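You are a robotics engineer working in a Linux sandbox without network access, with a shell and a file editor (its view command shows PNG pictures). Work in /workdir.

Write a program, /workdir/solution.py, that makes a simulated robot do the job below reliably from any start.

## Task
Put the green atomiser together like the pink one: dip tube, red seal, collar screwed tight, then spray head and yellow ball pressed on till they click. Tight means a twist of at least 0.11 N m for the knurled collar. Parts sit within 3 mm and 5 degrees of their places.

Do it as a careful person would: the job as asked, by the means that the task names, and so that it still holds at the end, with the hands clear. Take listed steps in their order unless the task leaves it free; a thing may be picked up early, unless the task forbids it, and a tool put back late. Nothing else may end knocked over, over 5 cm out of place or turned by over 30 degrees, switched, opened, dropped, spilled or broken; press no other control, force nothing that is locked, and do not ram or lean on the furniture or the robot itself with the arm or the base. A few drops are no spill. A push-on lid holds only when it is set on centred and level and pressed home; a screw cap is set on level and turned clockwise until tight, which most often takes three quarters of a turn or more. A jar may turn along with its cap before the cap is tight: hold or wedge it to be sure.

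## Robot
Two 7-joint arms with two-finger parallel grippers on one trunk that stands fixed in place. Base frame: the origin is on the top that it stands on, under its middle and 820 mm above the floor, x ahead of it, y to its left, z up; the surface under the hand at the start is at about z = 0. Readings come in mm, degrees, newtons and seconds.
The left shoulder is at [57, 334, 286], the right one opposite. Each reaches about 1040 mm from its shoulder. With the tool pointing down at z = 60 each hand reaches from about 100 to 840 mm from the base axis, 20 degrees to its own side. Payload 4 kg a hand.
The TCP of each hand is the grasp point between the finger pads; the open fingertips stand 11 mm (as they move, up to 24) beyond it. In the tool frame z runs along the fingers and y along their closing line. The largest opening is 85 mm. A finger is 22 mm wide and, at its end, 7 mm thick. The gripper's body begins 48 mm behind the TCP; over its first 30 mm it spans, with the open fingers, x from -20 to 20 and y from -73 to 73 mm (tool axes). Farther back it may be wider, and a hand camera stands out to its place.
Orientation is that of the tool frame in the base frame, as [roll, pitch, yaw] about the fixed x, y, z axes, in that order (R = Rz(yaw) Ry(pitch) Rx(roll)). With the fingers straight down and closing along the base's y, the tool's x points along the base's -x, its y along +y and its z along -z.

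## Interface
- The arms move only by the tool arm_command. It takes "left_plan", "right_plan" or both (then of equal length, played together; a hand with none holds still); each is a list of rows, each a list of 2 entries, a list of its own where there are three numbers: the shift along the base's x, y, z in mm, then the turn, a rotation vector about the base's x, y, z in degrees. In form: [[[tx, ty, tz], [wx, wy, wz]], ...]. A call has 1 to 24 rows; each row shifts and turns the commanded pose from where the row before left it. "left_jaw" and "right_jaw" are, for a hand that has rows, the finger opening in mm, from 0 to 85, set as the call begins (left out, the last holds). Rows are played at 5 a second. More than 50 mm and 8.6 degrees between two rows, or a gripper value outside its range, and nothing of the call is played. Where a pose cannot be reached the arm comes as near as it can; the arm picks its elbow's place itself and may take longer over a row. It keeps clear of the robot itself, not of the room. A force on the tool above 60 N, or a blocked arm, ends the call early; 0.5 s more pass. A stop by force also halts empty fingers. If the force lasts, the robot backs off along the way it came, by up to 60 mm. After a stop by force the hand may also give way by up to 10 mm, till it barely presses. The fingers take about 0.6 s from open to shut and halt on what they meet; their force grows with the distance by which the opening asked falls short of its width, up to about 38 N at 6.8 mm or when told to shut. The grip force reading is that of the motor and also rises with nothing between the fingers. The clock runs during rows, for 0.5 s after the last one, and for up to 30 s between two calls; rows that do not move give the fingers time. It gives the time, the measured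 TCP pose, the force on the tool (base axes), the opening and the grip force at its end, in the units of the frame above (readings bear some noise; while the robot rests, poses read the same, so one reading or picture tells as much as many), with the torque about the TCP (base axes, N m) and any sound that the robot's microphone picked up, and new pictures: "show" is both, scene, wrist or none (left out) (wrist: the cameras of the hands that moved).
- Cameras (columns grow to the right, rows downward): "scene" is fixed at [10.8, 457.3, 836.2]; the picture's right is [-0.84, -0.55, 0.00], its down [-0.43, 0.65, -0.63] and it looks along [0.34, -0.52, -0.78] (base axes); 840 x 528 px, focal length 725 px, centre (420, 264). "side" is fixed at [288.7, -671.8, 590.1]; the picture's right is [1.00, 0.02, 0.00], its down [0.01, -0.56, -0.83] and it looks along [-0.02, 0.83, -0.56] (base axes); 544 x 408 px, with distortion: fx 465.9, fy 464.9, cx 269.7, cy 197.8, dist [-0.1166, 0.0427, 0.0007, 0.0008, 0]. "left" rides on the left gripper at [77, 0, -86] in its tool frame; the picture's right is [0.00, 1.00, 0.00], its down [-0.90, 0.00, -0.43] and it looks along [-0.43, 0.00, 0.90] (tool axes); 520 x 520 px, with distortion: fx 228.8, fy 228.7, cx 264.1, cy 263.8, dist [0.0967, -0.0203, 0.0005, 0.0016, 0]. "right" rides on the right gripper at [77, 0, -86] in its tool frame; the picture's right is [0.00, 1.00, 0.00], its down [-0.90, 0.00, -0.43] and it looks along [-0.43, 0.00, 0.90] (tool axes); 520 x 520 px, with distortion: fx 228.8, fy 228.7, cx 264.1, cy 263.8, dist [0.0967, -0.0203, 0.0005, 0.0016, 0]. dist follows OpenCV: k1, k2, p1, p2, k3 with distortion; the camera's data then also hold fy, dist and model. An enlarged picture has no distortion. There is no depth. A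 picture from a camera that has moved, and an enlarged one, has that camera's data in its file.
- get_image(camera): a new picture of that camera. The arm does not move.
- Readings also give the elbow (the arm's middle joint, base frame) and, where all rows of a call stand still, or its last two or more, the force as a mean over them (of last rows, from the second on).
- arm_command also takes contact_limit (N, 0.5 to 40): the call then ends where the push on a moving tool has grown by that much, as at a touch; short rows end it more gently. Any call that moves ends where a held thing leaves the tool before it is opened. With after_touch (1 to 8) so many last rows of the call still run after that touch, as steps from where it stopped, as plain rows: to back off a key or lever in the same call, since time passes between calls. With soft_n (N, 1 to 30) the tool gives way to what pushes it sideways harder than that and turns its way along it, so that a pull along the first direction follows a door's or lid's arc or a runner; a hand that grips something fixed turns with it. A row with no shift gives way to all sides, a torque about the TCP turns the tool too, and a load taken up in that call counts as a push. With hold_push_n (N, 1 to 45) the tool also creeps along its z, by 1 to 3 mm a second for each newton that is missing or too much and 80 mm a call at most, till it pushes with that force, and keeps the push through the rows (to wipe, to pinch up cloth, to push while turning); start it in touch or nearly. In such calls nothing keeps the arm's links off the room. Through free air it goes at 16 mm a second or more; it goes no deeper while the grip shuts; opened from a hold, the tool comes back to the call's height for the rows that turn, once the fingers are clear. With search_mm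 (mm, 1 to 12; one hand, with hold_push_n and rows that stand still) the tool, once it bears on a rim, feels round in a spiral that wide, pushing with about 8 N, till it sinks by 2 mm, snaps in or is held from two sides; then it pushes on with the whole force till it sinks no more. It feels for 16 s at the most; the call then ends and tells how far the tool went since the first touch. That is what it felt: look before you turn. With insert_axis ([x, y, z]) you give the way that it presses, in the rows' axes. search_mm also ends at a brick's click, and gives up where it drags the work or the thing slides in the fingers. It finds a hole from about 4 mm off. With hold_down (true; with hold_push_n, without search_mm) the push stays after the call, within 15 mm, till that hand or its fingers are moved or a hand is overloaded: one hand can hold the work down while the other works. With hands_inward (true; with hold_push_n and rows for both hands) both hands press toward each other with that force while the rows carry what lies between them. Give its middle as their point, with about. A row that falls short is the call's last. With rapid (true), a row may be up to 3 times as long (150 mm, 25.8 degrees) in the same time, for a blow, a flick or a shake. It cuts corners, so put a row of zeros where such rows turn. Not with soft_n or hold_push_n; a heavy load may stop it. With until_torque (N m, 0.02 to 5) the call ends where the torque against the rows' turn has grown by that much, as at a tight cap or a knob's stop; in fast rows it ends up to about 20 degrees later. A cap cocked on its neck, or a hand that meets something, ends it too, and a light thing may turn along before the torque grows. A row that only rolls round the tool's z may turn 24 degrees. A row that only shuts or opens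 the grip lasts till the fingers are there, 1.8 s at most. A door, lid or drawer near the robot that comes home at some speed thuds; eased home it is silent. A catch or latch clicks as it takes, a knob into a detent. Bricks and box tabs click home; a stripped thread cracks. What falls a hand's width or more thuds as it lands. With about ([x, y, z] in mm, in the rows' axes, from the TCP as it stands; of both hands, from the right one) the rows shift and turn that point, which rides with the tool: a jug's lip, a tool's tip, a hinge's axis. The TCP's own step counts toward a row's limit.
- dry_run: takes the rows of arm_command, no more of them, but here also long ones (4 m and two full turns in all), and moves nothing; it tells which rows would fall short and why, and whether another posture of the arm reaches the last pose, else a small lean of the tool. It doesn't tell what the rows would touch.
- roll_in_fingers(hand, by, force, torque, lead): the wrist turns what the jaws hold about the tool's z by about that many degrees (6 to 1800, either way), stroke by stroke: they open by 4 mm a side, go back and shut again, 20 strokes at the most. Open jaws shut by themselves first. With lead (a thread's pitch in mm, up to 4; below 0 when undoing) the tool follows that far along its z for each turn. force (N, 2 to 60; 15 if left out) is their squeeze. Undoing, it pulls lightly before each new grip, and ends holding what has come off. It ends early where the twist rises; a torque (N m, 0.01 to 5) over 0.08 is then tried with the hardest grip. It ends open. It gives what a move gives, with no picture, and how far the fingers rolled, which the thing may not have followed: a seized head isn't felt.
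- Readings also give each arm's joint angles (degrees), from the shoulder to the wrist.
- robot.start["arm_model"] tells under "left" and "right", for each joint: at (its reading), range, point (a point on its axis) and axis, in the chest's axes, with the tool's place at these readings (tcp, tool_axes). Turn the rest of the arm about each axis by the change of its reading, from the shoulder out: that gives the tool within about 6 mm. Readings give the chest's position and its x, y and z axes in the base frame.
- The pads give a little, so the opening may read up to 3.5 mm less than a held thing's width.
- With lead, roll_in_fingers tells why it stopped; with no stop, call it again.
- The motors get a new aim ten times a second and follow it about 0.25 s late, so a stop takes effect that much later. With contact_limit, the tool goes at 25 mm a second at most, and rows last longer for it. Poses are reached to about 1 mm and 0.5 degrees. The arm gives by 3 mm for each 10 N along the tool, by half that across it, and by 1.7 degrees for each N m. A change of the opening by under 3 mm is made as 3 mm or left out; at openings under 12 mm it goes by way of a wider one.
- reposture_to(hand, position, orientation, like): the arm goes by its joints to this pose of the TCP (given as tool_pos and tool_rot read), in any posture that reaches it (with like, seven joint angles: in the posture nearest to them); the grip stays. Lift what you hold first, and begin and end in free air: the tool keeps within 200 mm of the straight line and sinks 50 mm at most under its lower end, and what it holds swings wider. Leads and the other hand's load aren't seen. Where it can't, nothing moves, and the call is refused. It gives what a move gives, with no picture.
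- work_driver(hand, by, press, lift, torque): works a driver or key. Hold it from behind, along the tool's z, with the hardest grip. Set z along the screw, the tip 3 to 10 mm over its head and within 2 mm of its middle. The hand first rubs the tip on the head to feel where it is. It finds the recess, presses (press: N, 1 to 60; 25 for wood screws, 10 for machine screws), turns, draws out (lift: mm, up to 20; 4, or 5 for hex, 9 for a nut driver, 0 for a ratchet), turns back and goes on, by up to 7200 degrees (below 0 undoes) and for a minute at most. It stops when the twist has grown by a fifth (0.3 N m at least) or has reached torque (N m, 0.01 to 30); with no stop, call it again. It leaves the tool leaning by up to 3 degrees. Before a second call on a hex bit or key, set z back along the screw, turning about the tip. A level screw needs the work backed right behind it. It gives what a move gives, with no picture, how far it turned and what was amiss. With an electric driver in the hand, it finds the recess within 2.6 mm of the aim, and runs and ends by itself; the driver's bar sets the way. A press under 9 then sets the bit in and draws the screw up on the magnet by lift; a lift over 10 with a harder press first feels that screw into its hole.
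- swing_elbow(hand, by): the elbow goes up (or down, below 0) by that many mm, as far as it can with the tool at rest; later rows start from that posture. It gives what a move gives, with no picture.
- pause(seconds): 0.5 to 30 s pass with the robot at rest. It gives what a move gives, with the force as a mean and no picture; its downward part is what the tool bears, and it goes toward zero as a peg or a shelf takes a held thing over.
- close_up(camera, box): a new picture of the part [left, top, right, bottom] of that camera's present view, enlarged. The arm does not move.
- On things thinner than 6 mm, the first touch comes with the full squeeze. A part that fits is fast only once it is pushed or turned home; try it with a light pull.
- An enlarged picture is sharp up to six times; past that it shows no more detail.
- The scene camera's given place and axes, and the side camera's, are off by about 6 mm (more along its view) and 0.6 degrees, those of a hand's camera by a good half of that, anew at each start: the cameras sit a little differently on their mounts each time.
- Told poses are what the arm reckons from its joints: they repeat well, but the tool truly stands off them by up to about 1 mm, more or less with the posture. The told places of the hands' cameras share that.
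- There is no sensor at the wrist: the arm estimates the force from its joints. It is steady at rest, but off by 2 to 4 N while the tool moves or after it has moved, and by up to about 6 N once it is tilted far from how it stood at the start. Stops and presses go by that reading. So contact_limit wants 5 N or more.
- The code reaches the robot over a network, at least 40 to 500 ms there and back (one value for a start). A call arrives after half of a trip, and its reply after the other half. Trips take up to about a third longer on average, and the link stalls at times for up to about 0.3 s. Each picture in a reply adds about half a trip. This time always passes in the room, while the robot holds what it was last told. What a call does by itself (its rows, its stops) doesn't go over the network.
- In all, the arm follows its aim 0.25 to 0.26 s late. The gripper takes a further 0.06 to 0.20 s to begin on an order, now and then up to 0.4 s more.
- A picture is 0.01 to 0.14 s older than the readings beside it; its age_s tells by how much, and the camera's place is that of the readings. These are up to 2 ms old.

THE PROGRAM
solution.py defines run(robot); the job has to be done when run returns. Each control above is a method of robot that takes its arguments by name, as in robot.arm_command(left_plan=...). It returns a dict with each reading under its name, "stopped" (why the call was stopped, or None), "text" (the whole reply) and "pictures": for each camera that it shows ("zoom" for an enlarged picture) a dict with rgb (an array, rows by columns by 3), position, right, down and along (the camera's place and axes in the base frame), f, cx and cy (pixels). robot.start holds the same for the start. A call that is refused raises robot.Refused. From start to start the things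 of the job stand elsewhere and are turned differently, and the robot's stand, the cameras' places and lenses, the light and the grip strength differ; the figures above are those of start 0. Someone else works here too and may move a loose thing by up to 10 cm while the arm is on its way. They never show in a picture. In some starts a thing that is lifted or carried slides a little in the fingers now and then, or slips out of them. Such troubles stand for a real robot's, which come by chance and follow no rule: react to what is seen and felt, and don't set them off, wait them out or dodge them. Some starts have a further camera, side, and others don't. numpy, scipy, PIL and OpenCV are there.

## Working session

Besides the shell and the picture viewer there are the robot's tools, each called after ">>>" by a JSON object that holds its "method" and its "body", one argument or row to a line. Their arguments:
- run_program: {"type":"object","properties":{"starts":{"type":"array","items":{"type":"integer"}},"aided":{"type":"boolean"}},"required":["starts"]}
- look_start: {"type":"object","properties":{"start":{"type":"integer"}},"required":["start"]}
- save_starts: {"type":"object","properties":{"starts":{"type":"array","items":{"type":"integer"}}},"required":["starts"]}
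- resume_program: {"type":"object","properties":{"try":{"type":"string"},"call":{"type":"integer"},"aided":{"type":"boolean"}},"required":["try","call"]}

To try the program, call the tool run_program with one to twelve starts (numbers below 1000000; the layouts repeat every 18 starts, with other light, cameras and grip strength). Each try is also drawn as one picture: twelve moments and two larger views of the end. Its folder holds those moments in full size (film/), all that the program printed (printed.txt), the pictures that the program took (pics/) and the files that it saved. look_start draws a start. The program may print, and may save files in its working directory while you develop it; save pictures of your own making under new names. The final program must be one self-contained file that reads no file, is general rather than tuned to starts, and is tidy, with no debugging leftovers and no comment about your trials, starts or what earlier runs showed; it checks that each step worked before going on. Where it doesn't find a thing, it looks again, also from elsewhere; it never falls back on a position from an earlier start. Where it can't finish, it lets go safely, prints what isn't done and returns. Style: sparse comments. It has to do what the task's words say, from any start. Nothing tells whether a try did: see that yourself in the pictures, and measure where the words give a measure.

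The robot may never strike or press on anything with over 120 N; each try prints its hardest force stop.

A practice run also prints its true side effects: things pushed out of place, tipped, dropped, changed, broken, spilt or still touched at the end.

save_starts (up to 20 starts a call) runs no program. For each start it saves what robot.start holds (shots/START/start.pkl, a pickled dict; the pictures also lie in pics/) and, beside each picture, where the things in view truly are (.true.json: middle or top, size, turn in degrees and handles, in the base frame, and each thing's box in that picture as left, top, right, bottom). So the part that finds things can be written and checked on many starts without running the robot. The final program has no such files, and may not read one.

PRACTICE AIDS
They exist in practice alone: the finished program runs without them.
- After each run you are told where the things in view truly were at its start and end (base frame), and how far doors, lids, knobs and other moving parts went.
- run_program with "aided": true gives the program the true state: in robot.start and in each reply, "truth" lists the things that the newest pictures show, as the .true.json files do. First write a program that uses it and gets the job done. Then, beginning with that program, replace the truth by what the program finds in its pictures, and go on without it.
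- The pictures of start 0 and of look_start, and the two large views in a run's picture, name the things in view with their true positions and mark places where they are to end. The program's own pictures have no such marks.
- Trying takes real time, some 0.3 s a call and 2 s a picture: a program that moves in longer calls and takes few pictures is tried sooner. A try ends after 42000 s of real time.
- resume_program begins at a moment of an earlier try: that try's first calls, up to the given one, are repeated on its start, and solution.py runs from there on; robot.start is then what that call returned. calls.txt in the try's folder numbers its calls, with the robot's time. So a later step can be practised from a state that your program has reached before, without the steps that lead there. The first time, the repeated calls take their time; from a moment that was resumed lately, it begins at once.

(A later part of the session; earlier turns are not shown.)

```bash
cd /workdir && sed -n 1,560p main.py
```

```text
"""Puts the green atomiser together: dip tube, seal, collar, spray head, ball.

Parts are spotted by colour with the hand cameras and then measured by fitting their outlines.
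"""
import re
from collections import namedtuple
from contextlib import suppress

import cv2
import numpy as np
from scipy.optimize import least_squares
from scipy.spatial.transform import Rotation

UP = np.array([0.0, 0.0, 1.0])
STILL = np.zeros(3)
LEVEL = np.array([1.0, 1.0, 0.0])
TABLE_Z, BOARD_Z, TRAVEL_Z = 0.0, 12.0, 215.0
LOOKOUTS = ((330, 150), (330, -100), (260, -210), (280, 20), (260, 250))
MAX_PUSH = 48.0
SPLAY = 0.25  # a pressing hand gives outward by this share of its give upward
COLLAR_TORQUE = 0.2
SLANT = 40.0  # between the hand and a fallen part's axis when it is stood up
RIM, SIDE = 1, 2

Fit = namedtuple("Fit", "at axis support")
Obstacle = namedtuple("Obstacle", "at half_width top")


class Retry(Exception):
    """The step went wrong in a way that a fresh start on it can mend."""


class Slipped(Retry):
    """The held part has left the fingers."""


class Unfinished(Exception):
    """The job cannot go on."""


def turn(vector):
    return Rotation.from_rotvec(vector, degrees=True).as_matrix()


def spin_between(first, second):
    return Rotation.from_matrix(second @ first.T).as_rotvec(degrees=True)


def pointing_down(yaw):
    return turn(UP * yaw) @ np.diag([-1.0, 1.0, -1.0])


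def upright_to(axis):
    cross = np.cross(UP, axis)
    sine = np.linalg.norm(cross)
    return np.eye(3) if sine < 1e-9 else turn(cross / sine * np.degrees(np.arctan2(sine, axis[2])))


def direction(tilt, bearing):
    return turn(UP * bearing) @ turn([0, tilt, 0])[:, 2]


def lean(axis):
    return np.degrees(np.arccos(np.clip(axis[2], -1, 1)))


def bearing_of(vector):
    return np.degrees(np.arctan2(vector[1], vector[0]))


def wrapped(angle):
    return (angle + 180) % 360 - 180


def apart(a, b):
    return float(np.hypot(a[0] - b[0], a[1] - b[1]))


def at_height(point, z):
    return np.array([point[0], point[1], z], float)


def grid(span, step, first=(1, 0, 0), second=(0, 1, 0)):
    ticks = np.arange(-span, span + step / 2, step)
    return (ticks[:, None, None] * np.array(first) + ticks[None, :, None] * np.array(second)).reshape(-1, 3)


def tip_reach(gap):
    """How far the fingertips stand beyond the TCP at this opening."""
    return np.sqrt(57.1 ** 2 - (gap / 2 - 4.9) ** 2) - 32.5


def hand_spheres(gap):
    """Rows (x, y, z, radius) in the tool frame that roughly fill the hand, the two fingertips first."""
    half = gap / 2
    pairs = [(0, half + 4, 17, 7), (6, half + 4, 17, 6), (-6, half + 4, 17, 6), (0, half + 6, -5, 11),
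             (0, half + 15, -40, 18), (0, 48, -78, 19)]
    return np.array([(x, side * y, z, r) for x, y, z, r in pairs for side in (1, -1)]
                    + [(0, 0, -110, 42), (-42, 0, -100, 22), (83, 0, -99, 24), (55, 0, -165, 38)])


class Shape:
    """A body of revolution: corners (radius, height, which of their edges show)."""

    def __init__(self, corners, roughness=1.0):
        corners = np.array(corners, float)
        self.profile, self.shows, self.roughness = corners[:, :2], corners[:, 2].astype(int), roughness
        self.radius, self.top = self.profile.max(0)
        self.bottom = self.profile[:, 1].min()
        self.middle = np.average(self.profile[:, 1], weights=self.profile[:, 0] ** 2)
        self.enough = 0.35 + 0.17 * roughness  # the support that a fit needs to count as a find

    def contains(self, points):
        r, z = np.hypot(points[..., 0], points[..., 1]), points[..., 2]
        inside = np.zeros(r.shape, bool)
        for (r0, z0), (r1, z1) in zip(self.profile, np.roll(self.profile, -1, 0)):
            if z0 != z1:
                inside ^= ((z0 > z) != (z1 > z)) & (r < r0 + (z - z0) * (r1 - r0) / (z1 - z0))
        return inside

    def outline(self, eye, step):
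        """Points and tangents of the edges seen from eye, in the body's frame."""
        rows = []
        bearing, distance = np.arctan2(eye[1], eye[0]), np.hypot(eye[0], eye[1])
        for (r, z), (r1, z1), shows in zip(self.profile, np.roll(self.profile, -1, 0), self.shows):
            if shows & RIM:
                for a in np.linspace(0, 2 * np.pi, max(12, int(2 * np.pi * r / step)), endpoint=False):
                    rows.append((r * np.cos(a), r * np.sin(a), z, -np.sin(a), np.cos(a), 0))
            if shows & SIDE:
                dr, dz = r1 - r, z1 - z
                cosine = (dz * r + dr * (eye[2] - z)) / (dz * distance + 1e-9)
                if abs(cosine) >= 1:
                    continue
                count = max(1, int(np.hypot(dr, dz) / step))
                for a in (bearing + np.arccos(cosine), bearing - np.arccos(cosine)):
                    c, s = np.cos(a), np.sin(a)
                    for t in (np.arange(count) + 0.5) / count:
                        rows.append(((r + t * dr) * c, (r + t * dr) * s, z + t * dz, dr * c, dr * s, dz))
        rows = np.array(rows)
        points, tangents = rows[:, :3], rows[:, 3:]
        sight = eye - points
        sight /= np.linalg.norm(sight, axis=1, keepdims=True)
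        hidden = self.contains(points[:, None] + sight[:, None] * np.arange(0.6, 60, 0.5)[:, None]).any(1)
        tangents /= np.linalg.norm(tangents, axis=1, keepdims=True)
        return points[~hidden], tangents[~hidden]


class Oval(Shape):
    """An ellipsoid on a cylindrical foot."""

    def __init__(self, foot, radius, middle, half_length, roughness):
        arc = [(radius * np.cos(a), middle + half_length * np.sin(a), 0) for a in np.radians(np.linspace(-62, 90, 20))]
        super().__init__([(0, 0, 0), (foot, 0, RIM | SIDE), (foot, arc[0][1], 0)] + arc, roughness)
        self.middle, self.halves = middle, np.array([radius, radius, half_length])

    def outline(self, eye, step):
        points, tangents = super().outline(eye, step)
        eye = (eye - UP * self.middle) / self.halves
        distance = np.linalg.norm(eye)
        first, second = upright_to(eye / distance).T[:2]
        a = np.linspace(0, 2 * np.pi, int(2 * np.pi * self.radius / step), endpoint=False)[:, None]
        circle = eye / distance ** 2 + np.sqrt(1 - distance ** -2) * (np.cos(a) * first + np.sin(a) * second)
        along = (np.cos(a) * second - np.sin(a) * first) * self.halves
        return (np.vstack([points, circle * self.halves + UP * self.middle]),
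                np.vstack([tangents, along / np.linalg.norm(along, axis=1, keepdims=True)]))


PUMP = [(9.5, 0, RIM | SIDE), (9.5, 2, RIM), (6, 2, SIDE), (6, 16.5, SIDE), (5, 18, RIM), (3, 18, SIDE),
        (3, 26.3, SIDE), (2.1, 27.8, RIM), (0, 27.8, 0)]
NOZZLE, NOZZLE_Z = Shape([(0, 9, 0), (2.75, 9, SIDE), (2.75, 14, SIDE), (1.5, 17, RIM), (0, 17, 0)]), 14.0

# patches: colour, height, inner and outer radius by which it is spotted; rests: heights at which it may stand;
# seat: its height when fitted; entry: it has found its way in once this low; width, tips: how it is gripped;
# shoulder: height and jaw opening for a push from above; crown: height and width of the top of one that snaps on;
# whole: its shape with what shows only out of its stand.
Part = namedtuple("Part", "name shape patches rests seat entry width tips shoulder crown whole fallen",
                  defaults=(0, 0, 0, None, None, None, None))
# Where the fingertips go, along and above the part's axis, its width there and how far the jaws shut.
Pinch = namedtuple("Pinch", "along above width jaw", defaults=(0,))
# How a part lies once fallen over, the pinches for a hand square to it and the one for a slanted hand.
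Fallen = namedtuple("Fallen", "tilts square slanted")

BOTTLE = Part("bottle", Shape([(10.5, -9, 0), (10.5, 0, RIM), (6.95, 0, RIM), (5.45, -1.5, RIM), (5.45, -9, 0)]),
              [("green", 55, 0, 28)], rests=(86,), seat=86)
TUBE = Part("dip tube", Shape([(0, 0, 0)] + PUMP), [("white", 74, 0, 8), ("pale", 20, 0, 6)], rests=(70,),
            seat=86, entry=88, width=12, tips=4,
            fallen=Fallen((82, 103, 130), [Pinch(14, -3.5, 12), Pinch(-24, -2.5, 4), Pinch(-44, -2, 4)],
                          Pinch(10.5, 1.5, 12)),
            whole=Shape([(0, -56, 0), (2, -56, RIM | SIDE), (2, -10.5, SIDE), (4.5, -5, SIDE), (4.5, 0, 0)] + PUMP))
SEAL = Part("seal", Shape([(6.55, 0, 0), (9.8, 0, RIM | SIDE), (9.8, 4, RIM), (6.55, 4, RIM)]),
            [("red", 27, 6, 10)], rests=(24, BOARD_Z, TABLE_Z), seat=88, entry=103.4, width=19.7, tips=-0.3,
            shoulder=(4, 14))
LOOSE_SEAL = Pinch(-1.5, 0, SEAL.width, jaw=7)  # off its peg the ring squashes to half its width
COLLAR = Part("collar", Shape([(6.75, 0, 0), (15.05, 0, RIM | SIDE), (15.05, 17, RIM), (6.75, 17, RIM)]),
              [("yellow", 25, 7, 15)], rests=(BOARD_Z, TABLE_Z), seat=77.2, entry=84.8, width=30, tips=3,
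              fallen=Fallen((90,), [Pinch(8.5, -6, 30)], Pinch(6, -2, 30)))
HEAD = Part("spray head", Shape([(0, 0, 0), (8.97, 0, RIM | SIDE), (8.97, 17, RIM | SIDE), (6.97, 19, RIM),
                                 (3, 19, SIDE), (3, 26, SIDE), (2, 27.5, RIM), (0, 27.5, 0)]),
            [("yellow", 26, 0, 9)], rests=(BOARD_Z, TABLE_Z), seat=104, entry=112.4, width=18, tips=2,
            shoulder=(19, 10), crown=(25, 6),
            fallen=Fallen((90,), [Pinch(-1.5, -6, 18), Pinch(31.5, -6, 6)], Pinch(-2, 2.5, 18)))
BALL = Part("ball", Oval(6.9, 16.5, 28.5, 20.1, roughness=2.5), [("yellow", 40, 0, 16)], rests=(BOARD_Z, TABLE_Z),
            seat=123.4, entry=128.5, width=31, tips=19, shoulder=(46.5, 14), crown=(28.5, 31),
            fallen=Fallen((50, 71, 90), [Pinch(28.5, -8, 31)], Pinch(24, -4, 31)))
MODEL = Part("pink atomiser", BALL.shape, [("pink", 152, 0, 16), ("pink", 55, 0, 28)], rests=(BALL.seat,),
             seat=BALL.seat)
STEPS = (TUBE, SEAL, COLLAR, HEAD, BALL)


def colours(rgb):
    logs = np.log(rgb.astype(np.float32) + 4)
    warm, gold = logs[..., 0] - logs[..., 1], logs[..., 1] - logs[..., 2]
    lit = rgb.max(-1) > 35
    white = (rgb.max(-1) > 70) & (np.abs(warm) < 0.22) & (np.abs(gold) < 0.36)
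    board = np.median(gold[white]) if white.any() else 0
    return {"green": lit & (warm < -0.2) & (gold > 0.2),
            "pink": lit & (warm > 0.2) & (warm < 0.8) & (gold < 0.12),
            "red": lit * np.clip((warm - 0.25) / 0.35, 0, 1) * (warm > gold) * (gold > 0.1),
            "yellow": lit & (warm > 0.05) & (gold > warm + 0.33),
            "white": white,
            "pale": white * np.clip((board - gold - 0.02) / 0.06, 0, 1),
            "wood": np.clip(gold, 0, 0.45) * (warm < 0.33) * (gold < 0.8)}


def ring_mean(mask, inner, outer):
    ticks = np.arange(-int(outer), int(outer) + 1)
    radius = np.hypot(*np.meshgrid(ticks, ticks))
    kernel = ((radius >= inner) & (radius <= outer)).astype(np.float32)
    return cv2.filter2D(mask.astype(np.float32), -1, kernel / kernel.sum(), borderType=cv2.BORDER_CONSTANT)


class View:
    """An undistorted picture with the camera's corrected pose."""

    def __init__(self, picture, tool_at, tool_axes, mount):
        self.rgb = picture["rgb"]
        self.focal = picture["f"]
        self.centre = np.array([picture["cx"], picture["cy"]]) - 0.5
        self.tool_at, self.tool_axes = tool_at, tool_axes
        self.told_eye = np.array(picture["position"], float)
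        self.told_axes = Rotation.from_matrix(
            np.column_stack([picture["right"], picture["down"], picture["along"]])).as_matrix()
        self.correct(mount)
        self.prepare()

    def correct(self, mount):
        self.eye = self.told_eye + self.tool_axes @ mount[:3]
        self.axes = turn(self.tool_axes @ mount[3:]) @ self.told_axes

    def prepare(self):
        self.tones = cv2.GaussianBlur(np.sqrt(self.rgb.astype(np.float32) + 8) * 16, (0, 0), 0.8)
        gx = cv2.Sobel(self.tones, cv2.CV_32F, 1, 0) / 8
        gy = cv2.Sobel(self.tones, cv2.CV_32F, 0, 1) / 8
        xx, xy, yy = (cv2.GaussianBlur((a * b).sum(2), (0, 0), 1.2) for a, b in ((gx, gx), (gx, gy), (gy, gy)))
        self.directions = np.dstack([xx - yy, 2 * xy]) / (xx + yy + 16)[..., None]

    def field(self, blur):
        return self.directions if blur == 1 else cv2.GaussianBlur(self.directions, (0, 0), blur)

    def project(self, points):
        local = (points - self.eye) @ self.axes
        return self.centre + self.focal * local[..., :2] / local[..., 2:]

    def in_line(self, point, z):
        """The point at height z that shows where this one does."""
        return self.eye + (point - self.eye) * (z - self.eye[2]) / (point[2] - self.eye[2])

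    def colours_at(self, points):
        return colours(cv2.remap(self.rgb, self.project(points).astype(np.float32), None, cv2.INTER_LINEAR))

    def chart(self, z):
        """The bench's points at this height, a millimetre apart, and the colours that show there."""
        xs, ys = np.meshgrid(np.arange(90.0, 460), np.arange(-400.0, 430))
        points = np.dstack([xs, ys, np.full_like(xs, z)])
        return points, self.colours_at(points)

    def spot(self, colour, z, inner, outer):
        """Places on the bench that have a patch of this colour and size, with their scores."""
        points, masks = self.chart(z)
        score = ring_mean(masks[colour], inner, outer)
        if colour == "white":
            centre, block, beyond = (ring_mean(masks["wood"], *band) for band in ((0, 8), (11, 18), (26, 45)))
            score *= 8 * (block - np.maximum(centre, beyond))
        else:
            score -= ring_mean(masks[colour], 1.1 * outer + 2, 1.1 * outer + 8)
            if inner:
                score -= 0.3 * ring_mean(masks[colour], 0, inner - 2)
        score *= 0.3 + 0.7 * ring_mean(masks["white"], outer + 15, outer + 30)
        found = []
        while len(found) < 6 and score.max() > 0.15:
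            best = np.unravel_index(score.argmax(), score.shape)
            found.append((float(score[best]), points[best]))
            score[np.linalg.norm(points - points[best], axis=2) < 25] = 0
        return found

    def redness(self, fit):
        """How red the top face of a seal in this pose shows."""
        face = [turn(UP * angle) @ [8.2, 0, SEAL.shape.top] for angle in range(0, 360, 5)]
        return float(self.colours_at(fit.at + np.array([face]) @ upright_to(fit.axis).T)["red"].mean())

    def clutter(self, at, axes, gap):
        """How much of the board under the fingertips of a hand in this pose is not bare."""
        soles = [[(x, side * (gap / 2 + y), tip_reach(gap)) for x in range(-13, 14, 2) for y in range(-3, 11, 2)]
                 for side in (1, -1)]
        return 1 - self.colours_at((at + np.array(soles) @ axes.T) * LEVEL + UP * BOARD_Z)["white"].mean()

    def clearing(self):
        """The radius and middle of the widest bare stretch of the board."""
        points, masks = self.chart(BOARD_Z)
        bare = np.pad(cv2.medianBlur(masks["white"].astype(np.uint8), 5), 1)
        room = cv2.distanceTransform(bare, cv2.DIST_L2, 5)[1:-1, 1:-1]
        return float(room.max()), points.reshape(-1, 3)[room.argmax()]

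    def outline(self, shape, at, axis, step, keep=None):
        frame = upright_to(axis)
        points, tangents = shape.outline((self.eye - at) @ frame, step)
        points, tangents = points @ frame.T + at, tangents @ frame.T
        kept = slice(None) if keep is None else keep(points)
        return points[kept], tangents[kept]

    def normals(self, points, tangents):
        pixels = self.project(points)
        along = self.project(points + 0.1 * tangents) - pixels
        along /= np.linalg.norm(along, axis=-1, keepdims=True) + 1e-12
        return pixels, np.stack([-along[..., 1], along[..., 0]], -1)

    def edges(self, points, tangents, reach):
        """The strongest edge near each outline point: its pixel, normal and weight."""
        pixels, normals = self.normals(points, tangents)
        steps = np.arange(-reach - 1, reach + 1.01, 0.5)
        along = normals[:, ::-1] * [1, -1]
        tones = 0
        for shift in (-2, 0, 2):
            samples = (pixels + shift * along)[:, None] + normals[:, None] * steps[:, None]
            tones = tones + cv2.remap(self.tones, samples.astype(np.float32), None, cv2.INTER_LINEAR,
                                      borderMode=cv2.BORDER_REPLICATE) / 3
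        slope = np.linalg.norm(tones[:, 2:] - tones[:, :-2], axis=2)
        before, middle, after, steps = slope[:, :-2], slope[:, 1:-1], slope[:, 2:], steps[2:-2]
        merit = np.sqrt(middle) * np.exp(-(steps / reach) ** 2) * ((middle >= after) & (middle > before))
        best = np.arange(len(pixels)), merit.argmax(1)
        bend = np.minimum(before[best] - 2 * middle[best] + after[best], -1e-6)
        offset = steps[best[1]] + 0.25 * (before[best] - after[best]) / bend
        framed = ((pixels > 3) & (pixels < np.array(self.rgb.shape[1::-1]) - 4)).all(1)
        weight = np.clip((middle[best] - 2) / 5, 0, 1) * (merit[best] > 0) * framed
        return pixels + normals * np.where(weight > 0, offset, 0)[:, None], normals, weight

    def search(self, shape, guess, offsets, axis=UP, keep=None, field=None):
        """The score and place, among guess plus offsets, where the picture's edges run best along the outline."""
        points, tangents = self.outline(shape, guess, axis, 1.0, keep)
        normals = self.normals(points, tangents)[1]
        wanted = np.column_stack([normals[:, 0] ** 2 - normals[:, 1] ** 2, 2 * normals[:, 0] * normals[:, 1]])
        field = self.field(shape.roughness) if field is None else field
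        scores = []
        for batch in np.array_split(offsets, len(offsets) // 4000 + 1):
            samples = self.project(points + batch[:, None]).astype(np.float32)
            scores.append((cv2.remap(field, samples, None, cv2.INTER_LINEAR) * wanted).sum(2).mean(1))
        scores = np.concatenate(scores)
        return float(scores.max()), guess + offsets[scores.argmax()]

    def refine(self, shape, at, axis=UP, height=None, z_slack=0.1, lean_slack=0.1, keep=None):
        """Fits the body's pose; height and axis are expected within their slacks."""
        height = at[2] if height is None else height
        frame = upright_to(axis)
        pose = np.r_[at, 0.0, 0.0]
        for reach in np.array([6, 4, 3, 2, 2]) * shape.roughness:
            tilt = frame @ turn([pose[3], pose[4], 0])
            points, tangents = self.outline(shape, pose[:3], tilt[:, 2], 0.7, keep)
            found, normals, weight = self.edges(points, tangents, reach)
            local = (points - pose[:3]) @ tilt

            def misses(q):
                moved = local @ (frame @ turn([q[3], q[4], 0])).T + q[:3]
                return ((self.project(moved) - found) * normals).sum(1)

            for _ in range(3):
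                trust = 0.3 / shape.roughness * weight / np.sqrt(1 + (misses(pose) * 4 / reach) ** 2)
                pose = least_squares(
                    lambda q: np.r_[trust * misses(q), (q[2] - height) / z_slack, q[3:] / lean_slack,
                                    (q[:2] - at[:2]) / 10],
                    pose, method="lm", max_nfev=30).x
        support = float(np.mean((np.abs(misses(pose)) < 1.2 * shape.roughness) * weight))
        return Fit(pose[:3], (frame @ turn([pose[3], pose[4], 0]))[:, 2], support)

    def standing(self, shape, guess, span, heights):
        """Fits an upright body within span of guess, at whichever of the heights suits it."""
        at = self.search(shape, guess, grid(span, 0.25 + span / 100))[1]
        if len(heights) > 1:
            at = self.refine(shape, at, z_slack=15).at
            nearest = min(heights, key=lambda height: abs(height - at[2]))
            at = self.in_line(at, nearest) if abs(nearest - at[2]) < 6 else at
        return self.refine(shape, at)

    def likeliest(self, shape, fits, keep=None):
        return max(fits, key=lambda fit: (fit.support - 0.5) * len(self.outline(shape, fit.at, fit.axis, 0.7, keep)[0]))

    def leaning(self, shape, guess, offsets, tilts, axis=UP, height=None, keep=None):
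        """Fits a body that may be shifted by any of the offsets and turned by about any of the tilts."""
        sizes = np.linalg.norm(tilts, axis=1)
        axes = [turn(tilt) @ axis for tilt in tilts]
        scores, places = zip(*(self.search(shape, guess, offsets, axis, keep) for axis in axes))
        fits = [self.refine(shape, places[n], axes[n], height, z_slack=2.5, lean_slack=2.5, keep=keep)
                for n in {sizes.argmin(), np.argmax(scores - 0.004 * sizes)}]
        return self.likeliest(shape, fits, keep)

    def lying(self, shape, guess, span, tilts):
        """Fits a body that has fallen over, its middle within span of the guess."""
        def best(middle, tilts, bearings, offsets, field):
            tries = []
            for tilt in tilts:
                for bearing in bearings:
                    axis = direction(tilt, bearing)
                    score, at = self.search(shape, middle - axis * shape.middle, offsets, axis, field=field)
                    tries.append((score, at + axis * shape.middle, tilt, bearing))
            return max(tries, key=lambda entry: entry[0])

        coarse, fine, fits = self.field(4), self.field(2), []
        likely = []
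        for tilt in tilts:
            sectors = [best(guess, [tilt], range(first, first + 30, 3), grid(span, 1.3), coarse)
                       for first in range(0, 360, 30)]
            likely += sorted(sectors, key=lambda entry: -entry[0])[:3]
        for _, middle, tilt, bearing in likely:
            offsets = np.vstack([grid(4.2, 0.6) + self.in_line(middle, middle[2] + dz) - middle for dz in (-11, 0, 11)])
            bearings = bearing + shape.roughness * np.arange(-3, 4, 1.5)
            for near in ([tilt], tilt + np.array([-14, -7, 7, 14])):
                _, place, *angles = best(middle, near, bearings, offsets, fine)
                axis = direction(*angles)
                fits.append(self.refine(shape, place - axis * shape.middle, axis, z_slack=15, lean_slack=8))
        return self.likeliest(shape, fits)

    def nozzle_bearing(self, head_at):
        def score(bearing):
            return self.search(NOZZLE, head_at + UP * NOZZLE_Z, STILL[None], turn(UP * bearing)[:, 0])[0]

        rough = max(range(0, 360, 3), key=score)
        near = np.arange(rough - 5, rough + 6)
        scores = np.array([score(bearing) for bearing in near])
        return float(np.average(near, weights=np.maximum(scores - scores.max() + 0.15, 0)))


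class Arm:
    def __init__(self, robot, side, state):
        self.robot, self.side, self.state = robot, side, state
        self.sign = 1 if side == "left" else -1
        self.shoulder = np.array([60.0, 335.0 * self.sign, 286.0])
        self.rest = np.array([330.0, 540.0 * self.sign, 270.0])
        self.mount = np.zeros(6)
        self.load = self.hold = None
        self.clicks = 0
        self.lens = state["pictures"][side]
        self.lens_at = (self.lens["position"] - self.at) @ self.axes
        self.lens_axes = self.axes.T @ np.column_stack([self.lens[k] for k in ("right", "down", "along")])
        self.aim, self.aim_axes = self.at, self.axes

    def reading(self, name):
        return self.state[f"{self.side}_{name}"]

    @property
    def at(self):
        return np.array(self.reading("tool_pos"), float)

    @property
    def axes(self):
        return Rotation.from_euler("xyz", self.reading("tool_rot"), degrees=True).as_matrix()

    @property
    def push(self):
        return float(self.reading("force")[2])

    @property
    def gap(self):
        return float(self.reading("finger_gap"))

    @property
    def load_at(self):
        return self.at + self.axes @ self.hold.at

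    @property
    def yaw(self):
        """The hand's yaw, counted on past a half turn as its last joint has gone."""
        rough = self.bearing(self.at) - self.sign * (self.reading("joint angles")[6] - 176)
        return rough + (self.reading("tool_rot")[2] - rough) % 360 - 180

    def bearing(self, point):
        return bearing_of(np.subtract(point[:2], self.shoulder[:2]))

    def wound(self, point, yaw, period=360, margin=6):
        """The yaw, give or take whole periods, that lies first within the last joint's range at this point."""
        least = self.sign * self.bearing(point) + margin
        return self.sign * (least + (self.sign * yaw - least) % period)

    def yaws(self, point):
        """Yaws that keep the last joint off its stop; first the plain ones with the camera clear of the other arm."""
        def cost(yaw):
            camera = at_height(point, 0) + pointing_down(yaw) @ self.lens_at
            return abs(yaw) + 5 * max(0, 150 - apart(camera, self.shoulder * [1, -1, 1]))

        least = self.sign * self.bearing(point) + 12
        return sorted((self.sign * yaw for yaw in range(-90, 360, 10) if 0 <= yaw - least < 336), key=cost)

    def reaches(self, point, yaw, tilt):
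        """Whether the hand could turn to yaw, then tilt and go down to point."""
        shift = point - self.aim
        rows = [[(shift * LEVEL).tolist(), [0, 0, float(yaw - self.yaw)]],
                [(shift * UP).tolist(), spin_between(np.eye(3), tilt).tolist()]]
        return "fall short" not in self.robot.dry_run(**{f"{self.side}_plan": rows})["text"]

    def call(self, control, **arguments):
        reply = getattr(self.robot, control)(**arguments)
        self.state.update(reply)
        self.clicks += bool(re.search(r"heard:.*(snap|click)", reply["text"]))
        return reply

    def play(self, rows, jaw=None, **options):
        """Plays (shift, spin) rows and tracks the commanded pose, which the readings only scatter around."""
        if jaw is not None:
            options[f"{self.side}_jaw"] = float(jaw)
        plan = [[np.round(shift, 3).tolist(), np.round(spin, 3).tolist()] for shift, spin in rows]
        reply = self.call("arm_command", **{f"{self.side}_plan": plan}, **options)
        for shift, spin in rows:
            self.aim, self.aim_axes = self.aim + shift, turn(spin) @ self.aim_axes
        if reply["stopped"]:
            self.aim[2] = self.at[2]
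        if reply["stopped"] or abs(self.push) < 7:
            self.resync()
        left = "left the tool" in (reply["stopped"] or "")
        if self.load and (left or self.gap < max(self.load.width - 5, self.load.width / 2)):
            name, self.load = self.load.name, None
            raise Slipped(f"the {name} slipped out of the fingers")
        return reply

    def resync(self):
        if np.linalg.norm(self.aim - self.at) > 3.5:
            self.aim = self.at
        if np.linalg.norm(spin_between(self.aim_axes, self.axes)) > 2:
            self.aim_axes = self.axes

    def move(self, at, axes=None, step=40.0, **options):
        shift = np.asarray(at, float) - self.aim
        spin = STILL if axes is None else spin_between(self.aim_axes, axes)
        count = int(max(1, np.ceil(np.linalg.norm(shift) / step), np.ceil(np.linalg.norm(spin) / 8)))
        for done in range(0, count, 24):
            reply = self.play([(shift / count, spin / count)] * min(24, count - done), **options)
            if reply["stopped"]:
                break
        return reply

    def rise(self, by, step=20.0, **options):
        return self.move(self.aim + UP * by, step=step, **options)

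    def descend(self, by, step=3.0):
        return self.rise(-by, step, contact_limit=7)

    def set_jaw(self, opening):
        self.play([(STILL, STILL)], jaw=opening)

    def roll_to(self, yaw):
        by = yaw - self.yaw
        count = int(abs(by) // 20 + 1)
        self.play([(STILL, UP * by / count)] * count)
```

```bash
cd /workdir && sed -n 560,1060p main.py
```

```text
        self.play([(STILL, UP * by / count)] * count)

    def align(self, offset, goal, within):
        """Hops until the tool point at offset stands over goal; plain small shifts would be swallowed."""
        for gain in (0.7, 0.5, 0.4, 0.3, 0.3, 0.3):
            miss = (goal - self.at - self.axes @ offset) * LEVEL
            if np.linalg.norm(miss) < within:
                break
            self.play([(gain * miss + 4 * UP, STILL), (-4 * UP, STILL)])

    def ceiling(self, point):
        return min(TRAVEL_Z, np.sqrt(max(715 ** 2 - apart(point, self.shoulder) ** 2, 150 ** 2)) - 23)

    def travel(self, point, yaw=None, z=None, **options):
        """Goes up, then across to stand over point."""
        if self.aim[2] < self.ceiling(self.aim) - 2:
            self.move(at_height(self.aim, self.ceiling(self.aim)))
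        yaw = self.yaws(point)[0] if yaw is None else self.wound(point, yaw)
        if lean(-self.aim_axes[:, 2]) > 15:
            self.move(self.aim, pointing_down(self.yaw))
        if abs(yaw - self.yaw) > 120:
            self.roll_to(yaw - np.sign(yaw - self.yaw) * 90)
        goal = at_height(point, z or self.ceiling(point))
        self.move(goal, pointing_down(yaw), **options)
        return np.linalg.norm(self.at - goal) < 8

    def park(self):
        if apart(self.at, self.rest) > 20:
            self.travel(self.rest, self.sign * 70, self.rest[2])

    def unwind(self):
        """Draws back from the wall and goes to rest with the elbow upright and no joint wound up."""
        self.move([self.rest[0], self.at[1], max(self.at[2], 290)])
        self.move(self.rest)
        bearing = self.sign * self.bearing(self.rest)
        self.call("reposture_to", hand=self.side, position=self.rest.tolist(), orientation=[180, 0, -110 * self.sign],
                  like=[-bearing, 8, 0, 106, 0, 66, 110 + bearing])
        self.aim, self.aim_axes = self.at, self.axes

    def look(self, point, radius):
        """A close picture of what lies within radius of point."""
        local = ((point - self.at) @ self.axes - self.lens_at - self.mount[:3]) @ self.lens_axes
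        flat = local[:2] / local[2]
        k1, k2 = self.lens.get("dist", np.zeros(5))[:2]
        flat *= 1 + k1 * (flat @ flat) + k2 * (flat @ flat) ** 2
        centre = np.array([self.lens["cx"], self.lens["cy"]]) + self.lens["f"] * flat
        size = np.array(self.lens["rgb"].shape[1::-1])
        half = int(np.clip(self.lens["f"] * radius / local[2], size[0] / 12 + 1, size.min() / 2))
        u, v = np.clip(centre, half, size - half).astype(int).tolist()
        reply = self.robot.close_up(camera=self.side, box=[u - half, v - half, u + half, v + half])
        return View(reply["pictures"]["zoom"], self.at, self.axes, self.mount)

    def calibrate(self, neck):
        """Looks at the bare neck from several sides to find both it and the camera's true mount."""
        def misses(q):
            rows = [q[:3] / 4, q[3:6] / 0.35, [(q[8] - BOTTLE.seat) / 0.1]]
            for view, points, found, normals, weight in sights:
                view.correct(q[:6])
                rows.append(0.15 * weight * ((view.project(points + q[6:]) - found) * normals).sum(1))
            return np.concatenate(rows)

        shape, sights, mount = BOTTLE.shape, [], self.mount
        for yaw, distance in ((0, None), (-10, 125), (60, 125), (130, 125), (60, 200)):
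            if distance:
                axes = pointing_down(self.sign * yaw)
                self.move(neck - axes @ (self.lens_at + distance * self.lens_axes[:, 2]), axes)
            span = 10 if distance else 28
            view = self.look(neck, span + 20)
            fit = view.refine(shape, view.search(shape, neck, grid(span, 0.3))[1], z_slack=10)
            points, tangents = view.outline(shape, fit.at, UP, 1.0)
            sights.append((view, points - fit.at, *view.edges(points, tangents, 2)))
            best = least_squares(misses, np.r_[self.mount, neck if distance else fit.at], loss="soft_l1")
            if fit.support < 0.6 or np.mean(np.abs(best.fun)) > 0.3:
                self.mount = mount
                return None
            self.mount, neck = best.x[:6], best.x[6:]
        return neck

    def past_fingers(self, points):
        """Which points the hand's camera sees without a finger in front of or right beside them."""
        local, lens = (points - self.at) @ self.axes, self.lens_at + self.mount[:3]
        beyond = local[:, 2] - tip_reach(self.gap)
        crossing = local[:, 0] + (lens[0] - local[:, 0]) * beyond / (local[:, 2] - lens[2])
        return (np.abs(local[:, 1]) < self.gap / 2 - 0.7) | ((beyond > 0) & (crossing > 11.5))

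    def check_load(self):
        """Measures anew how the held part sits in the fingers."""
        shape = self.load.whole or self.load.shape
        guess, axis = self.load_at, self.axes @ self.hold.axis
        view = self.look(guess + axis * (shape.top + shape.bottom / 2) / 2, 38)
        offsets = grid(8, 0.3, self.axes[:, 0], self.axes[:, 2])
        tilts = np.outer((0, -3, 3, -7, 7, -12, 12, -18, 18), self.axes[:, 1])
        fit = view.leaning(shape, guess, offsets, tilts, axis, guess[2], self.past_fingers)
        if fit.support > 0.45:
            self.hold = Fit((fit.at - self.at) @ self.axes, fit.axis @ self.axes, fit.support)

    def bring(self, goal, **options):
        """Moves the held part to goal, setting it upright if it leans in the fingers."""
        axes, axis = self.aim_axes, self.aim_axes @ self.hold.axis
        if lean(axis) > (1.2 if self.load.whole else 3):
            axes = upright_to(axis).T @ axes
        return self.move(goal - axes @ self.hold.at, axes, **options)

    def press(self, lowest):
        """Pushes straight down in small steps till something clicks, and eases off again."""
        line, start, steer, clicks = self.at, self.aim, STILL, self.clicks
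        inward = (self.shoulder - line) * LEVEL / apart(self.shoulder, line)
        while self.clicks == clicks and self.push < MAX_PUSH and lowest < self.at[2] < self.aim[2] + 32:
            steer = 0.5 * steer + 0.75 * (line - self.at) * LEVEL
            z = self.aim[2] - 2
            if self.move(at_height(start + steer + inward * SPLAY * (self.at[2] - z), z))["stopped"]:
                break
        self.move(at_height(start, self.at[2]))

    def release(self):
        part, self.load = self.load, None
        self.set_jaw(part.width + 14)


class Job:
    def __init__(self, robot):
        state = dict(robot.start)
        self.arms = [Arm(robot, side, state) for side in ("left", "right")]
        self.overviews, self.emptied, self.obstacles, self.stack = [], [], [], [BOTTLE]
        self.centre = self.heading = self.clearing = self.taken_from = None
        self.setbacks = 0

    def use(self, arm):
        for other in self.arms:
            if other is not arm:
                other.park()
        self.arm = arm

    def survey(self, lookouts):
        self.overviews, self.emptied = [], []
        for lookout in lookouts:
            self.arm.travel(lookout, z=270, jaw=None if self.arm.load else 85)
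            self.overviews.append(self.arm.look(at_height(lookout, 30) - [30, 0, 0], 260))

    def sightings(self, part):
        """Likely places of the part: from the pictures so far, then from fresh ones taken elsewhere."""
        for lookouts, count in (((), 2), (LOOKOUTS[:2], 4), (LOOKOUTS[2:], 12)):
            if lookouts:
                self.survey(lookouts)
            lists = []
            for patch in part.patches:
                places = []
                for _, place in sorted((entry for view in self.overviews for entry in view.spot(*patch)),
                                       key=lambda entry: -entry[0]):
                    fitted = part in STEPS and apart(place, self.centre) < 40
                    if not fitted and all(apart(place, other) > 22 for other in places + self.emptied):
                        places.append(place)
                lists.append(places)
            yield from (places[rank] for rank in range(count) for places in lists if rank < len(places))

    def find(self, part, either_hand=True):
        """Brings a hand over the part; gives its pose and the picture that shows it."""
        for place in self.sightings(part):
            if either_hand:
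                self.use(min(self.arms, key=lambda arm: abs(apart(place, arm.shoulder) - 480)))
            if not self.arm.travel(place, self.arm.yaws(place)[5 * (self.setbacks % 3)]):
                continue
            guess = at_height(place, part.rests[0])
            view = self.arm.look(guess + UP * part.shape.top / 2, 50)
            fit = view.standing(part.shape, guess, 25, part.rests)
            if fit.support < part.shape.enough + 0.17 and part.fallen and place[2] < 50:
                middle = at_height(place, BOARD_Z + part.shape.radius)
                wide = self.arm.look(middle, 75) if part.whole else view
                lying = wide.lying(part.whole or part.shape, middle, 18, part.fallen.tilts)
                if lying.support > max(part.shape.enough + 0.06, fit.support):
                    return lying, wide
            if fit.support > part.shape.enough:
                return fit, view
        raise Unfinished(f"the {part.name} was not found")

    def prepare(self):
        for arm in self.arms:
            arm.unwind()
        self.survey(LOOKOUTS[:2])
        for arm in self.arms:
            self.use(arm)
            self.calibrate()
        model, view = self.find(MODEL, either_hand=False)
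        self.heading = view.nozzle_bearing(at_height(model.at, HEAD.seat))
        self.obstacles = [Obstacle(model.at, 17, BALL.seat + BALL.shape.top)]
        for at in (self.centre, model.at):
            self.obstacles += [Obstacle(at, 41, 27), Obstacle(at, 27, 68)]

    def calibrate(self):
        for place in self.sightings(BOTTLE):
            if self.arm.travel(place):
                self.centre = self.arm.calibrate(at_height(place, BOTTLE.seat))
                if self.centre is not None:
                    return
        raise Unfinished("the bottle was not found")

    def sight_stack(self):
        """Stands over the bottle and measures where its topmost part is."""
        arm, last = self.arm, self.stack[-1]
        guess = at_height(self.centre, last.seat)
        fit = arm.look(guess + UP * last.shape.top / 2, 32).standing(last.shape, guess, 5, (last.seat,))
        self.centre = fit.at
        if fit.support < 0.4:
            self.centre = self.find(BOTTLE._replace(shape=last.shape, rests=(last.seat,)), either_hand=False)[0].at
        return self.centre

    def crowding(self, at, axes, gap):
        """How far the hand in this pose reaches into the room kept round the obstacles, in all."""
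        spheres = hand_spheres(gap)
        points, total = at + spheres[:, :3] @ axes.T, 0.0
        for obstacle in self.obstacles + [Obstacle(self.centre, 16, self.stack_top())]:
            beside = np.abs((points - obstacle.at) @ turn(UP * self.heading))[:, :2].max(1) - obstacle.half_width
            room = np.maximum(beside, points[:, 2] - obstacle.top) - spheres[:, 3]
            total += np.maximum(3 - room, 0).sum()
        return total

    def stack_top(self):
        return max(done.seat + done.shape.top for done in self.stack)

    def grip(self, part, fit, view, yaws, pinches, slant=0.0):
        """Takes the part with the hand at this angle to its axis, in the roomiest of the ways; gives the yaw."""
        def grip_point(fit, yaw, pinch):
            tips = fit.at + pinch.along * fit.axis + pinch.above * np.cross(fit.axis, side)
            return tips - (tilt @ pointing_down(yaw))[:, 2] * tip_reach(pinch.width)

        def crowding(yaw, pinch, opening):
            hand = grip_point(fit, yaw, pinch), tilt @ pointing_down(yaw), opening
            return self.crowding(*hand) + (12 * view.clutter(*hand) if fit.at[2] < 50 else 0)

        def lower(z, step, slack):
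            arm.descend(arm.at[2] - z, step)
            if arm.at[2] > z + slack:
                for finger in arm.at + hand_spheres(opening)[:2, :3] @ arm.axes.T:
                    self.obstacles.append(Obstacle(finger, 6, finger[2] + 5))
                raise Retry(f"the fingers met something beside the {part.name}")

        arm, shape = self.arm, part.whole if slant and part.whole else part.shape
        side = turn(UP * bearing_of(fit.axis))[:, 1]
        tilted = lean(fit.axis) > 10
        tilt = turn(side * (lean(fit.axis) - slant) if tilted else STILL)
        ways = [(arm.wound(fit.at, yaw), pinch, pinch.width + spare)
                for pinch in pinches for spare in (14, 7) for yaw in yaws]
        for yaw, pinch, opening in sorted(ways, key=lambda way: round(crowding(*way) / 2)):
            goal = grip_point(fit, yaw, pinch)
            if arm.reaches(goal, yaw, tilt):
                break
        else:
            raise Unfinished(f"the {part.name} is out of reach")
        arm.travel(goal, yaw, jaw=opening)
        if tilted:
            arm.move(arm.aim, tilt @ pointing_down(yaw))
        lower(goal[2] + shape.top - part.tips + 10, 30, 4.5)
        view = arm.look(fit.at + fit.axis * (shape.top + shape.bottom) / 2, 32 - shape.bottom / 3)
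        if lean(fit.axis) < 1:
            fit = view.standing(shape, fit.at, 6, part.rests if fit.at[2] < 50 else fit.at[2:])
        else:
            fit = view.leaning(shape, fit.at, grid(4, 0.3), grid(2, 2), fit.axis)
        if fit.support < 0.45:
            raise Retry(f"the {part.name} is no longer where it was")
        goal = grip_point(fit, yaw, pinch)
        arm.align(STILL, goal, 0.5)
        lower(goal[2], 5, 4.5 if part is BALL else 2.5)
        arm.set_jaw(pinch.jaw)
        least = pinch.jaw + 1 if pinch.jaw else max(pinch.width - 3, pinch.width / 2)
        if not least < arm.gap < pinch.width + 3:
            arm.set_jaw(opening)
            raise Retry(f"the fingers did not close on the {part.name}")
        in_plane = arm.axes * [1, 0, 1]
        arm.load = part._replace(width=arm.gap)
        arm.hold = Fit((fit.at - arm.at) @ in_plane, fit.axis @ in_plane, 1.0)
        self.taken_from = arm.at, yaw
        self.emptied.append(fit.at)
        arm.rise(20 if slant else 20 - (part.whole or part.shape).bottom, step=10)
        return yaw

    def locate(self, part):
        """Finds the part, which may have dropped onto the bottle."""
        if self.setbacks and apart(self.arm.at, self.centre) < 45:
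            self.arm.travel(self.centre, jaw=part.width + 14)
            with suppress(Retry):
                return self.inspect(part)
        return self.find(part)

    def pick(self, part, fit, view):
        """Takes the part up; gives the yaw that it wants over the bottle, if any."""
        if lean(fit.axis) > 25 and fit.at[2] < 60:
            return self.pick_fallen(part, fit, view)
        if part is TUBE and fit.at[2] < part.rests[0] + 5:
            self.obstacles.append(Obstacle(fit.at, 17, part.rests[0]))
        pinches = [Pinch(part.tips, 0, part.width)]
        if part is HEAD:
            nozzle = view.nozzle_bearing(fit.at)
            return self.grip(part, fit, view, (nozzle - 180, nozzle), pinches) + self.heading - nozzle
        bearing = bearing_of(fit.axis)
        yaws = (bearing, bearing + 180) if lean(fit.axis) > 10 else self.arm.yaws(fit.at)
        self.grip(part, fit, view, yaws, pinches)
        return None

    def pick_fallen(self, part, fit, view):
        """Lays a fallen part in the open, then takes it slantwise and turns it upright; the tube stays in the hand."""
        arm, bearing = self.arm, bearing_of(fit.axis)
        if self.clearing is None:
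            self.clearing = max((view.clearing() for view in self.overviews), key=lambda entry: entry[0])[1]
        if apart(fit.at, self.clearing) > 60 or abs(wrapped(bearing - self.heading)) > 45:
            yaw = self.grip(part, fit, view, (bearing, bearing + 180), part.fallen.square, 90)
            arm.travel(self.clearing, yaw + self.heading - bearing)
            arm.move(self.clearing + UP * (part.shape.radius + 35) - arm.axes @ arm.hold.at * LEVEL)
            arm.descend(30)
            arm.release()
            raise Retry(f"the {part.name} had fallen over and now lies in the open")
        self.grip(part, fit, view, (bearing,), [part.fallen.slanted], SLANT)
        if part is TUBE:
            return self.heading - 180
        arm.travel(self.clearing, self.heading - 180)
        arm.bring(self.clearing + UP * 40)
        arm.check_load()
        arm.bring(self.clearing + UP * 14)
        arm.descend(18)
        arm.release()
        raise Retry(f"the {part.name} has been stood up")

    def set_on(self, part, yaw):
        """Lowers the held part onto the bottle until it has found its way in."""
        arm = self.arm
        clear = self.stack_top() + 5 - (part.whole or part.shape).bottom
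        for nudge in (0, 0, 1.5, -1.5):
            arm.travel(self.centre, yaw)
            goal = self.sight_stack() + nudge * arm.axes[:, 0]
            arm.bring(at_height(goal, clear + 8))
            arm.check_load()
            arm.bring(at_height(goal, clear))
            arm.align(arm.hold.at, goal, 0.4)
            arm.descend(arm.load_at[2] - part.seat + 2)
            if arm.load_at[2] < part.entry:
                return
            arm.rise(clear - arm.load_at[2], step=10)
        raise Unfinished(f"the {part.name} would not go on")

    def inspect(self, part):
        """Lifts the open hand off the part on the bottle and measures how that sits."""
        arm, shape = self.arm, part.shape
        seat = at_height(self.centre, part.seat)
        arm.move(at_height(arm.aim, max(part.entry + shape.top, 114) + 34), step=15)
        if lean(-arm.aim_axes[:, 2]) > 15:
            arm.move(at_height(seat, arm.aim[2]), pointing_down(arm.yaw))
        view = arm.look(seat + UP * (shape.top + part.entry - part.seat) / 2, 36)
        for top, step, span, tilts, enough in ((part.entry + 3, 0.4, 1.2, grid(3, 3), 0.45),
                                               (self.stack_top() + 3, 0.8, 7.2, grid(40, 10), 0.6)):
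            heights = np.arange(-2, top - part.seat, step)
            offsets = (grid(span, step)[:, None] + heights[:, None] * UP).reshape(-1, 3)
            fit = view.leaning(shape, seat, offsets, tilts)
            if fit.support > enough and (part is not SEAL or view.redness(fit) > 0.15):
                return fit, view
        raise Retry(f"the {part.name} is not on the bottle")

    def drop_in(self, part):
        self.arm.release()
        if self.inspect(part)[0].at[2] > part.seat + 3:
            raise Unfinished(f"the {part.name} is not all the way in")

    def press_on(self, part):
        arm = self.arm
        beyond = 2.5 if part.crown else 0.6
        arm.press(arm.at[2] - arm.load_at[2] + part.seat - beyond)
        arm.release()
        self.push_home(part)

    def push_home(self, part):
        """Pushes the part down with the fingertips until it is seen to be home."""
        arm, (shoulder, jaw) = self.arm, part.shoulder
        reach = shoulder + tip_reach(jaw)
        for pushes_left in (2, 1, 0):
            fit, view = self.inspect(part)
            if fit.at[2] < part.seat + 2 * part.shape.roughness and (arm.clicks or not part.crown):
                return self.straighten(part, fit, view) if part.crown else None
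            if pushes_left:
                middle = self.centre if part is SEAL else fit.at + fit.axis * shoulder
                arm.move(at_height(middle, arm.aim[2]), pointing_down(arm.yaw))
                arm.align(STILL, middle, 0.5)
                arm.descend(arm.at[2] - fit.at[2] - reach - 3.5 - part.shape.radius * np.hypot(*fit.axis[:2]))
                arm.set_jaw(jaw)
                arm.press(part.seat + reach - 3)
                arm.rise(2, jaw=part.width + 14)
        raise Unfinished(f"the {part.name} did not go home")

    def straighten(self, part, fit, view):
        """A snapped-on part may lean or face aside; pinching its crown centres it over the collar and can turn it."""
        arm, (height, width) = self.arm, part.crown
        for pinches_left in range(4, -1, -1):
            self.centre = view.standing(COLLAR.shape, at_height(self.centre, COLLAR.seat), 3, [COLLAR.seat]).at
            miss = (view.in_line(fit.at + fit.axis * height, part.seat + height) - self.centre) * LEVEL
            twist = wrapped(self.heading - view.nozzle_bearing(fit.at)) if part is HEAD else 0
            if max(np.linalg.norm(miss), abs(twist) / 2.5) < (1.0 if pinches_left > 1 else 1.8):
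                return
            if pinches_left:
                yaw = arm.wound(self.centre, bearing_of(miss) + 90, period=180, margin=12 + abs(twist))
                goal = at_height(self.centre - 0.2 * miss, part.seat + height - 4 + tip_reach(width))
                arm.roll_to(yaw)
                arm.move(at_height(goal, arm.aim[2]), pointing_down(yaw), jaw=width + 20)
                arm.descend(arm.at[2] - goal[2], step=5)
                arm.align(STILL, goal, 0.4)
                arm.set_jaw(0)
                if abs(twist) > 1:
                    play = 3 * np.sign(twist)  # of the bottle in its nest
                    for spin in (twist + play, -play):
                        arm.move(arm.aim, turn(UP * spin) @ arm.aim_axes)
                arm.set_jaw(part.width + 14)
                fit, view = self.inspect(part)
        raise Unfinished(f"the {part.name} does not sit straight")

    def screw_down(self, part):
        arm = self.arm
        yaw, pivot = arm.yaw, arm.axes @ arm.hold.at
        arm.play([(STILL, STILL)] * 3, hold_push_n=6)
        arm.play([(STILL, -15 * UP)] * 8, hold_push_n=6, about=pivot.tolist())
        grip = arm.load_at[2] + part.tips + tip_reach(part.width)
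        arm.aim = arm.at - UP * arm.push / 3
        arm.release()
        arm.move(at_height(self.centre, grip), pointing_down(arm.yaw))
        stalls = 0
        for _ in range(8):
            reply = arm.call("roll_in_fingers", hand=arm.side, by=500, force=20, torque=COLLAR_TORQUE, lead=2)
            stalled = "torque" in (reply["stopped"] or "")
            stalls = stalls + 1 if stalled and reply["fingers rolled"] < 15 else int(stalled)
            if stalls == 2:
                break
        arm.aim, arm.aim_axes = arm.at, arm.axes
        arm.rise(45)
        arm.roll_to(yaw)
        if stalls < 2 or self.inspect(part)[0].at[2] > part.seat + 1.5:
            raise Unfinished(f"the {part.name} is not tight")

    def fit_loose_seal(self, fit, view):
        """The squashed ring is poorly held, so it goes the shortest way and is let go over the pump."""
        arm, way = self.arm, apart(fit.at, self.centre)
        self.grip(SEAL, fit, view, arm.yaws(fit.at), [LOOSE_SEAL])
        tops = [top for at, _, top in self.obstacles if apart(at, fit.at) + apart(at, self.centre) < way + 100]
        clear = max(tops + [self.stack_top()]) + 5
        for point in (fit.at, self.centre):
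            arm.bring(at_height(point, clear), step=15)
        arm.descend(clear - SEAL.entry)
        arm.release()
        self.push_home(SEAL)

    def fit(self, part):
        fit, view = self.locate(part)
        if part.shoulder and apart(fit.at, self.centre) < 4 and fit.at[2] < part.entry + 3:
            self.push_home(part)
        elif part is SEAL and abs(fit.at[2] - part.rests[0]) > 2:
            self.fit_loose_seal(fit, view)
        else:
            self.set_on(part, self.pick(part, fit, view))
            fasten = self.screw_down if part is COLLAR else self.press_on if part.shoulder else self.drop_in
            fasten(part)
        self.stack.append(part)

    def persist(self, part):
        self.setbacks = 0
        for arm in self.arms:
            arm.clicks = 0
        while self.setbacks < 15:
            try:
                return self.fit(part)
            except Retry as trouble:
                print(f"Starting over: {trouble}.")
                self.setbacks += 1
                self.overviews = []
        raise Unfinished("too many tries")

    def finish(self):
        """Puts back whatever is still held and takes the hands clear."""
        arm = self.arm
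        with suppress(Slipped):
            if arm.load:
                at, yaw = self.taken_from
                arm.travel(at, yaw)
                arm.descend(arm.at[2] - at[2], step=8)
                arm.release()
        arm.move(at_height(arm.aim, max(arm.aim[2], arm.ceiling(arm.aim))))
        arm.park()


def run(robot):
    job = Job(robot)
    try:
        job.prepare()
        for part in STEPS:
            job.persist(part)
        print("The atomiser is put together.")
    except (Unfinished, robot.Refused) as trouble:
        print(f"Stopped: {trouble}. Not done: {', '.join(part.name for part in STEPS[len(job.stack) - 1:])}.")
    job.finish()
```

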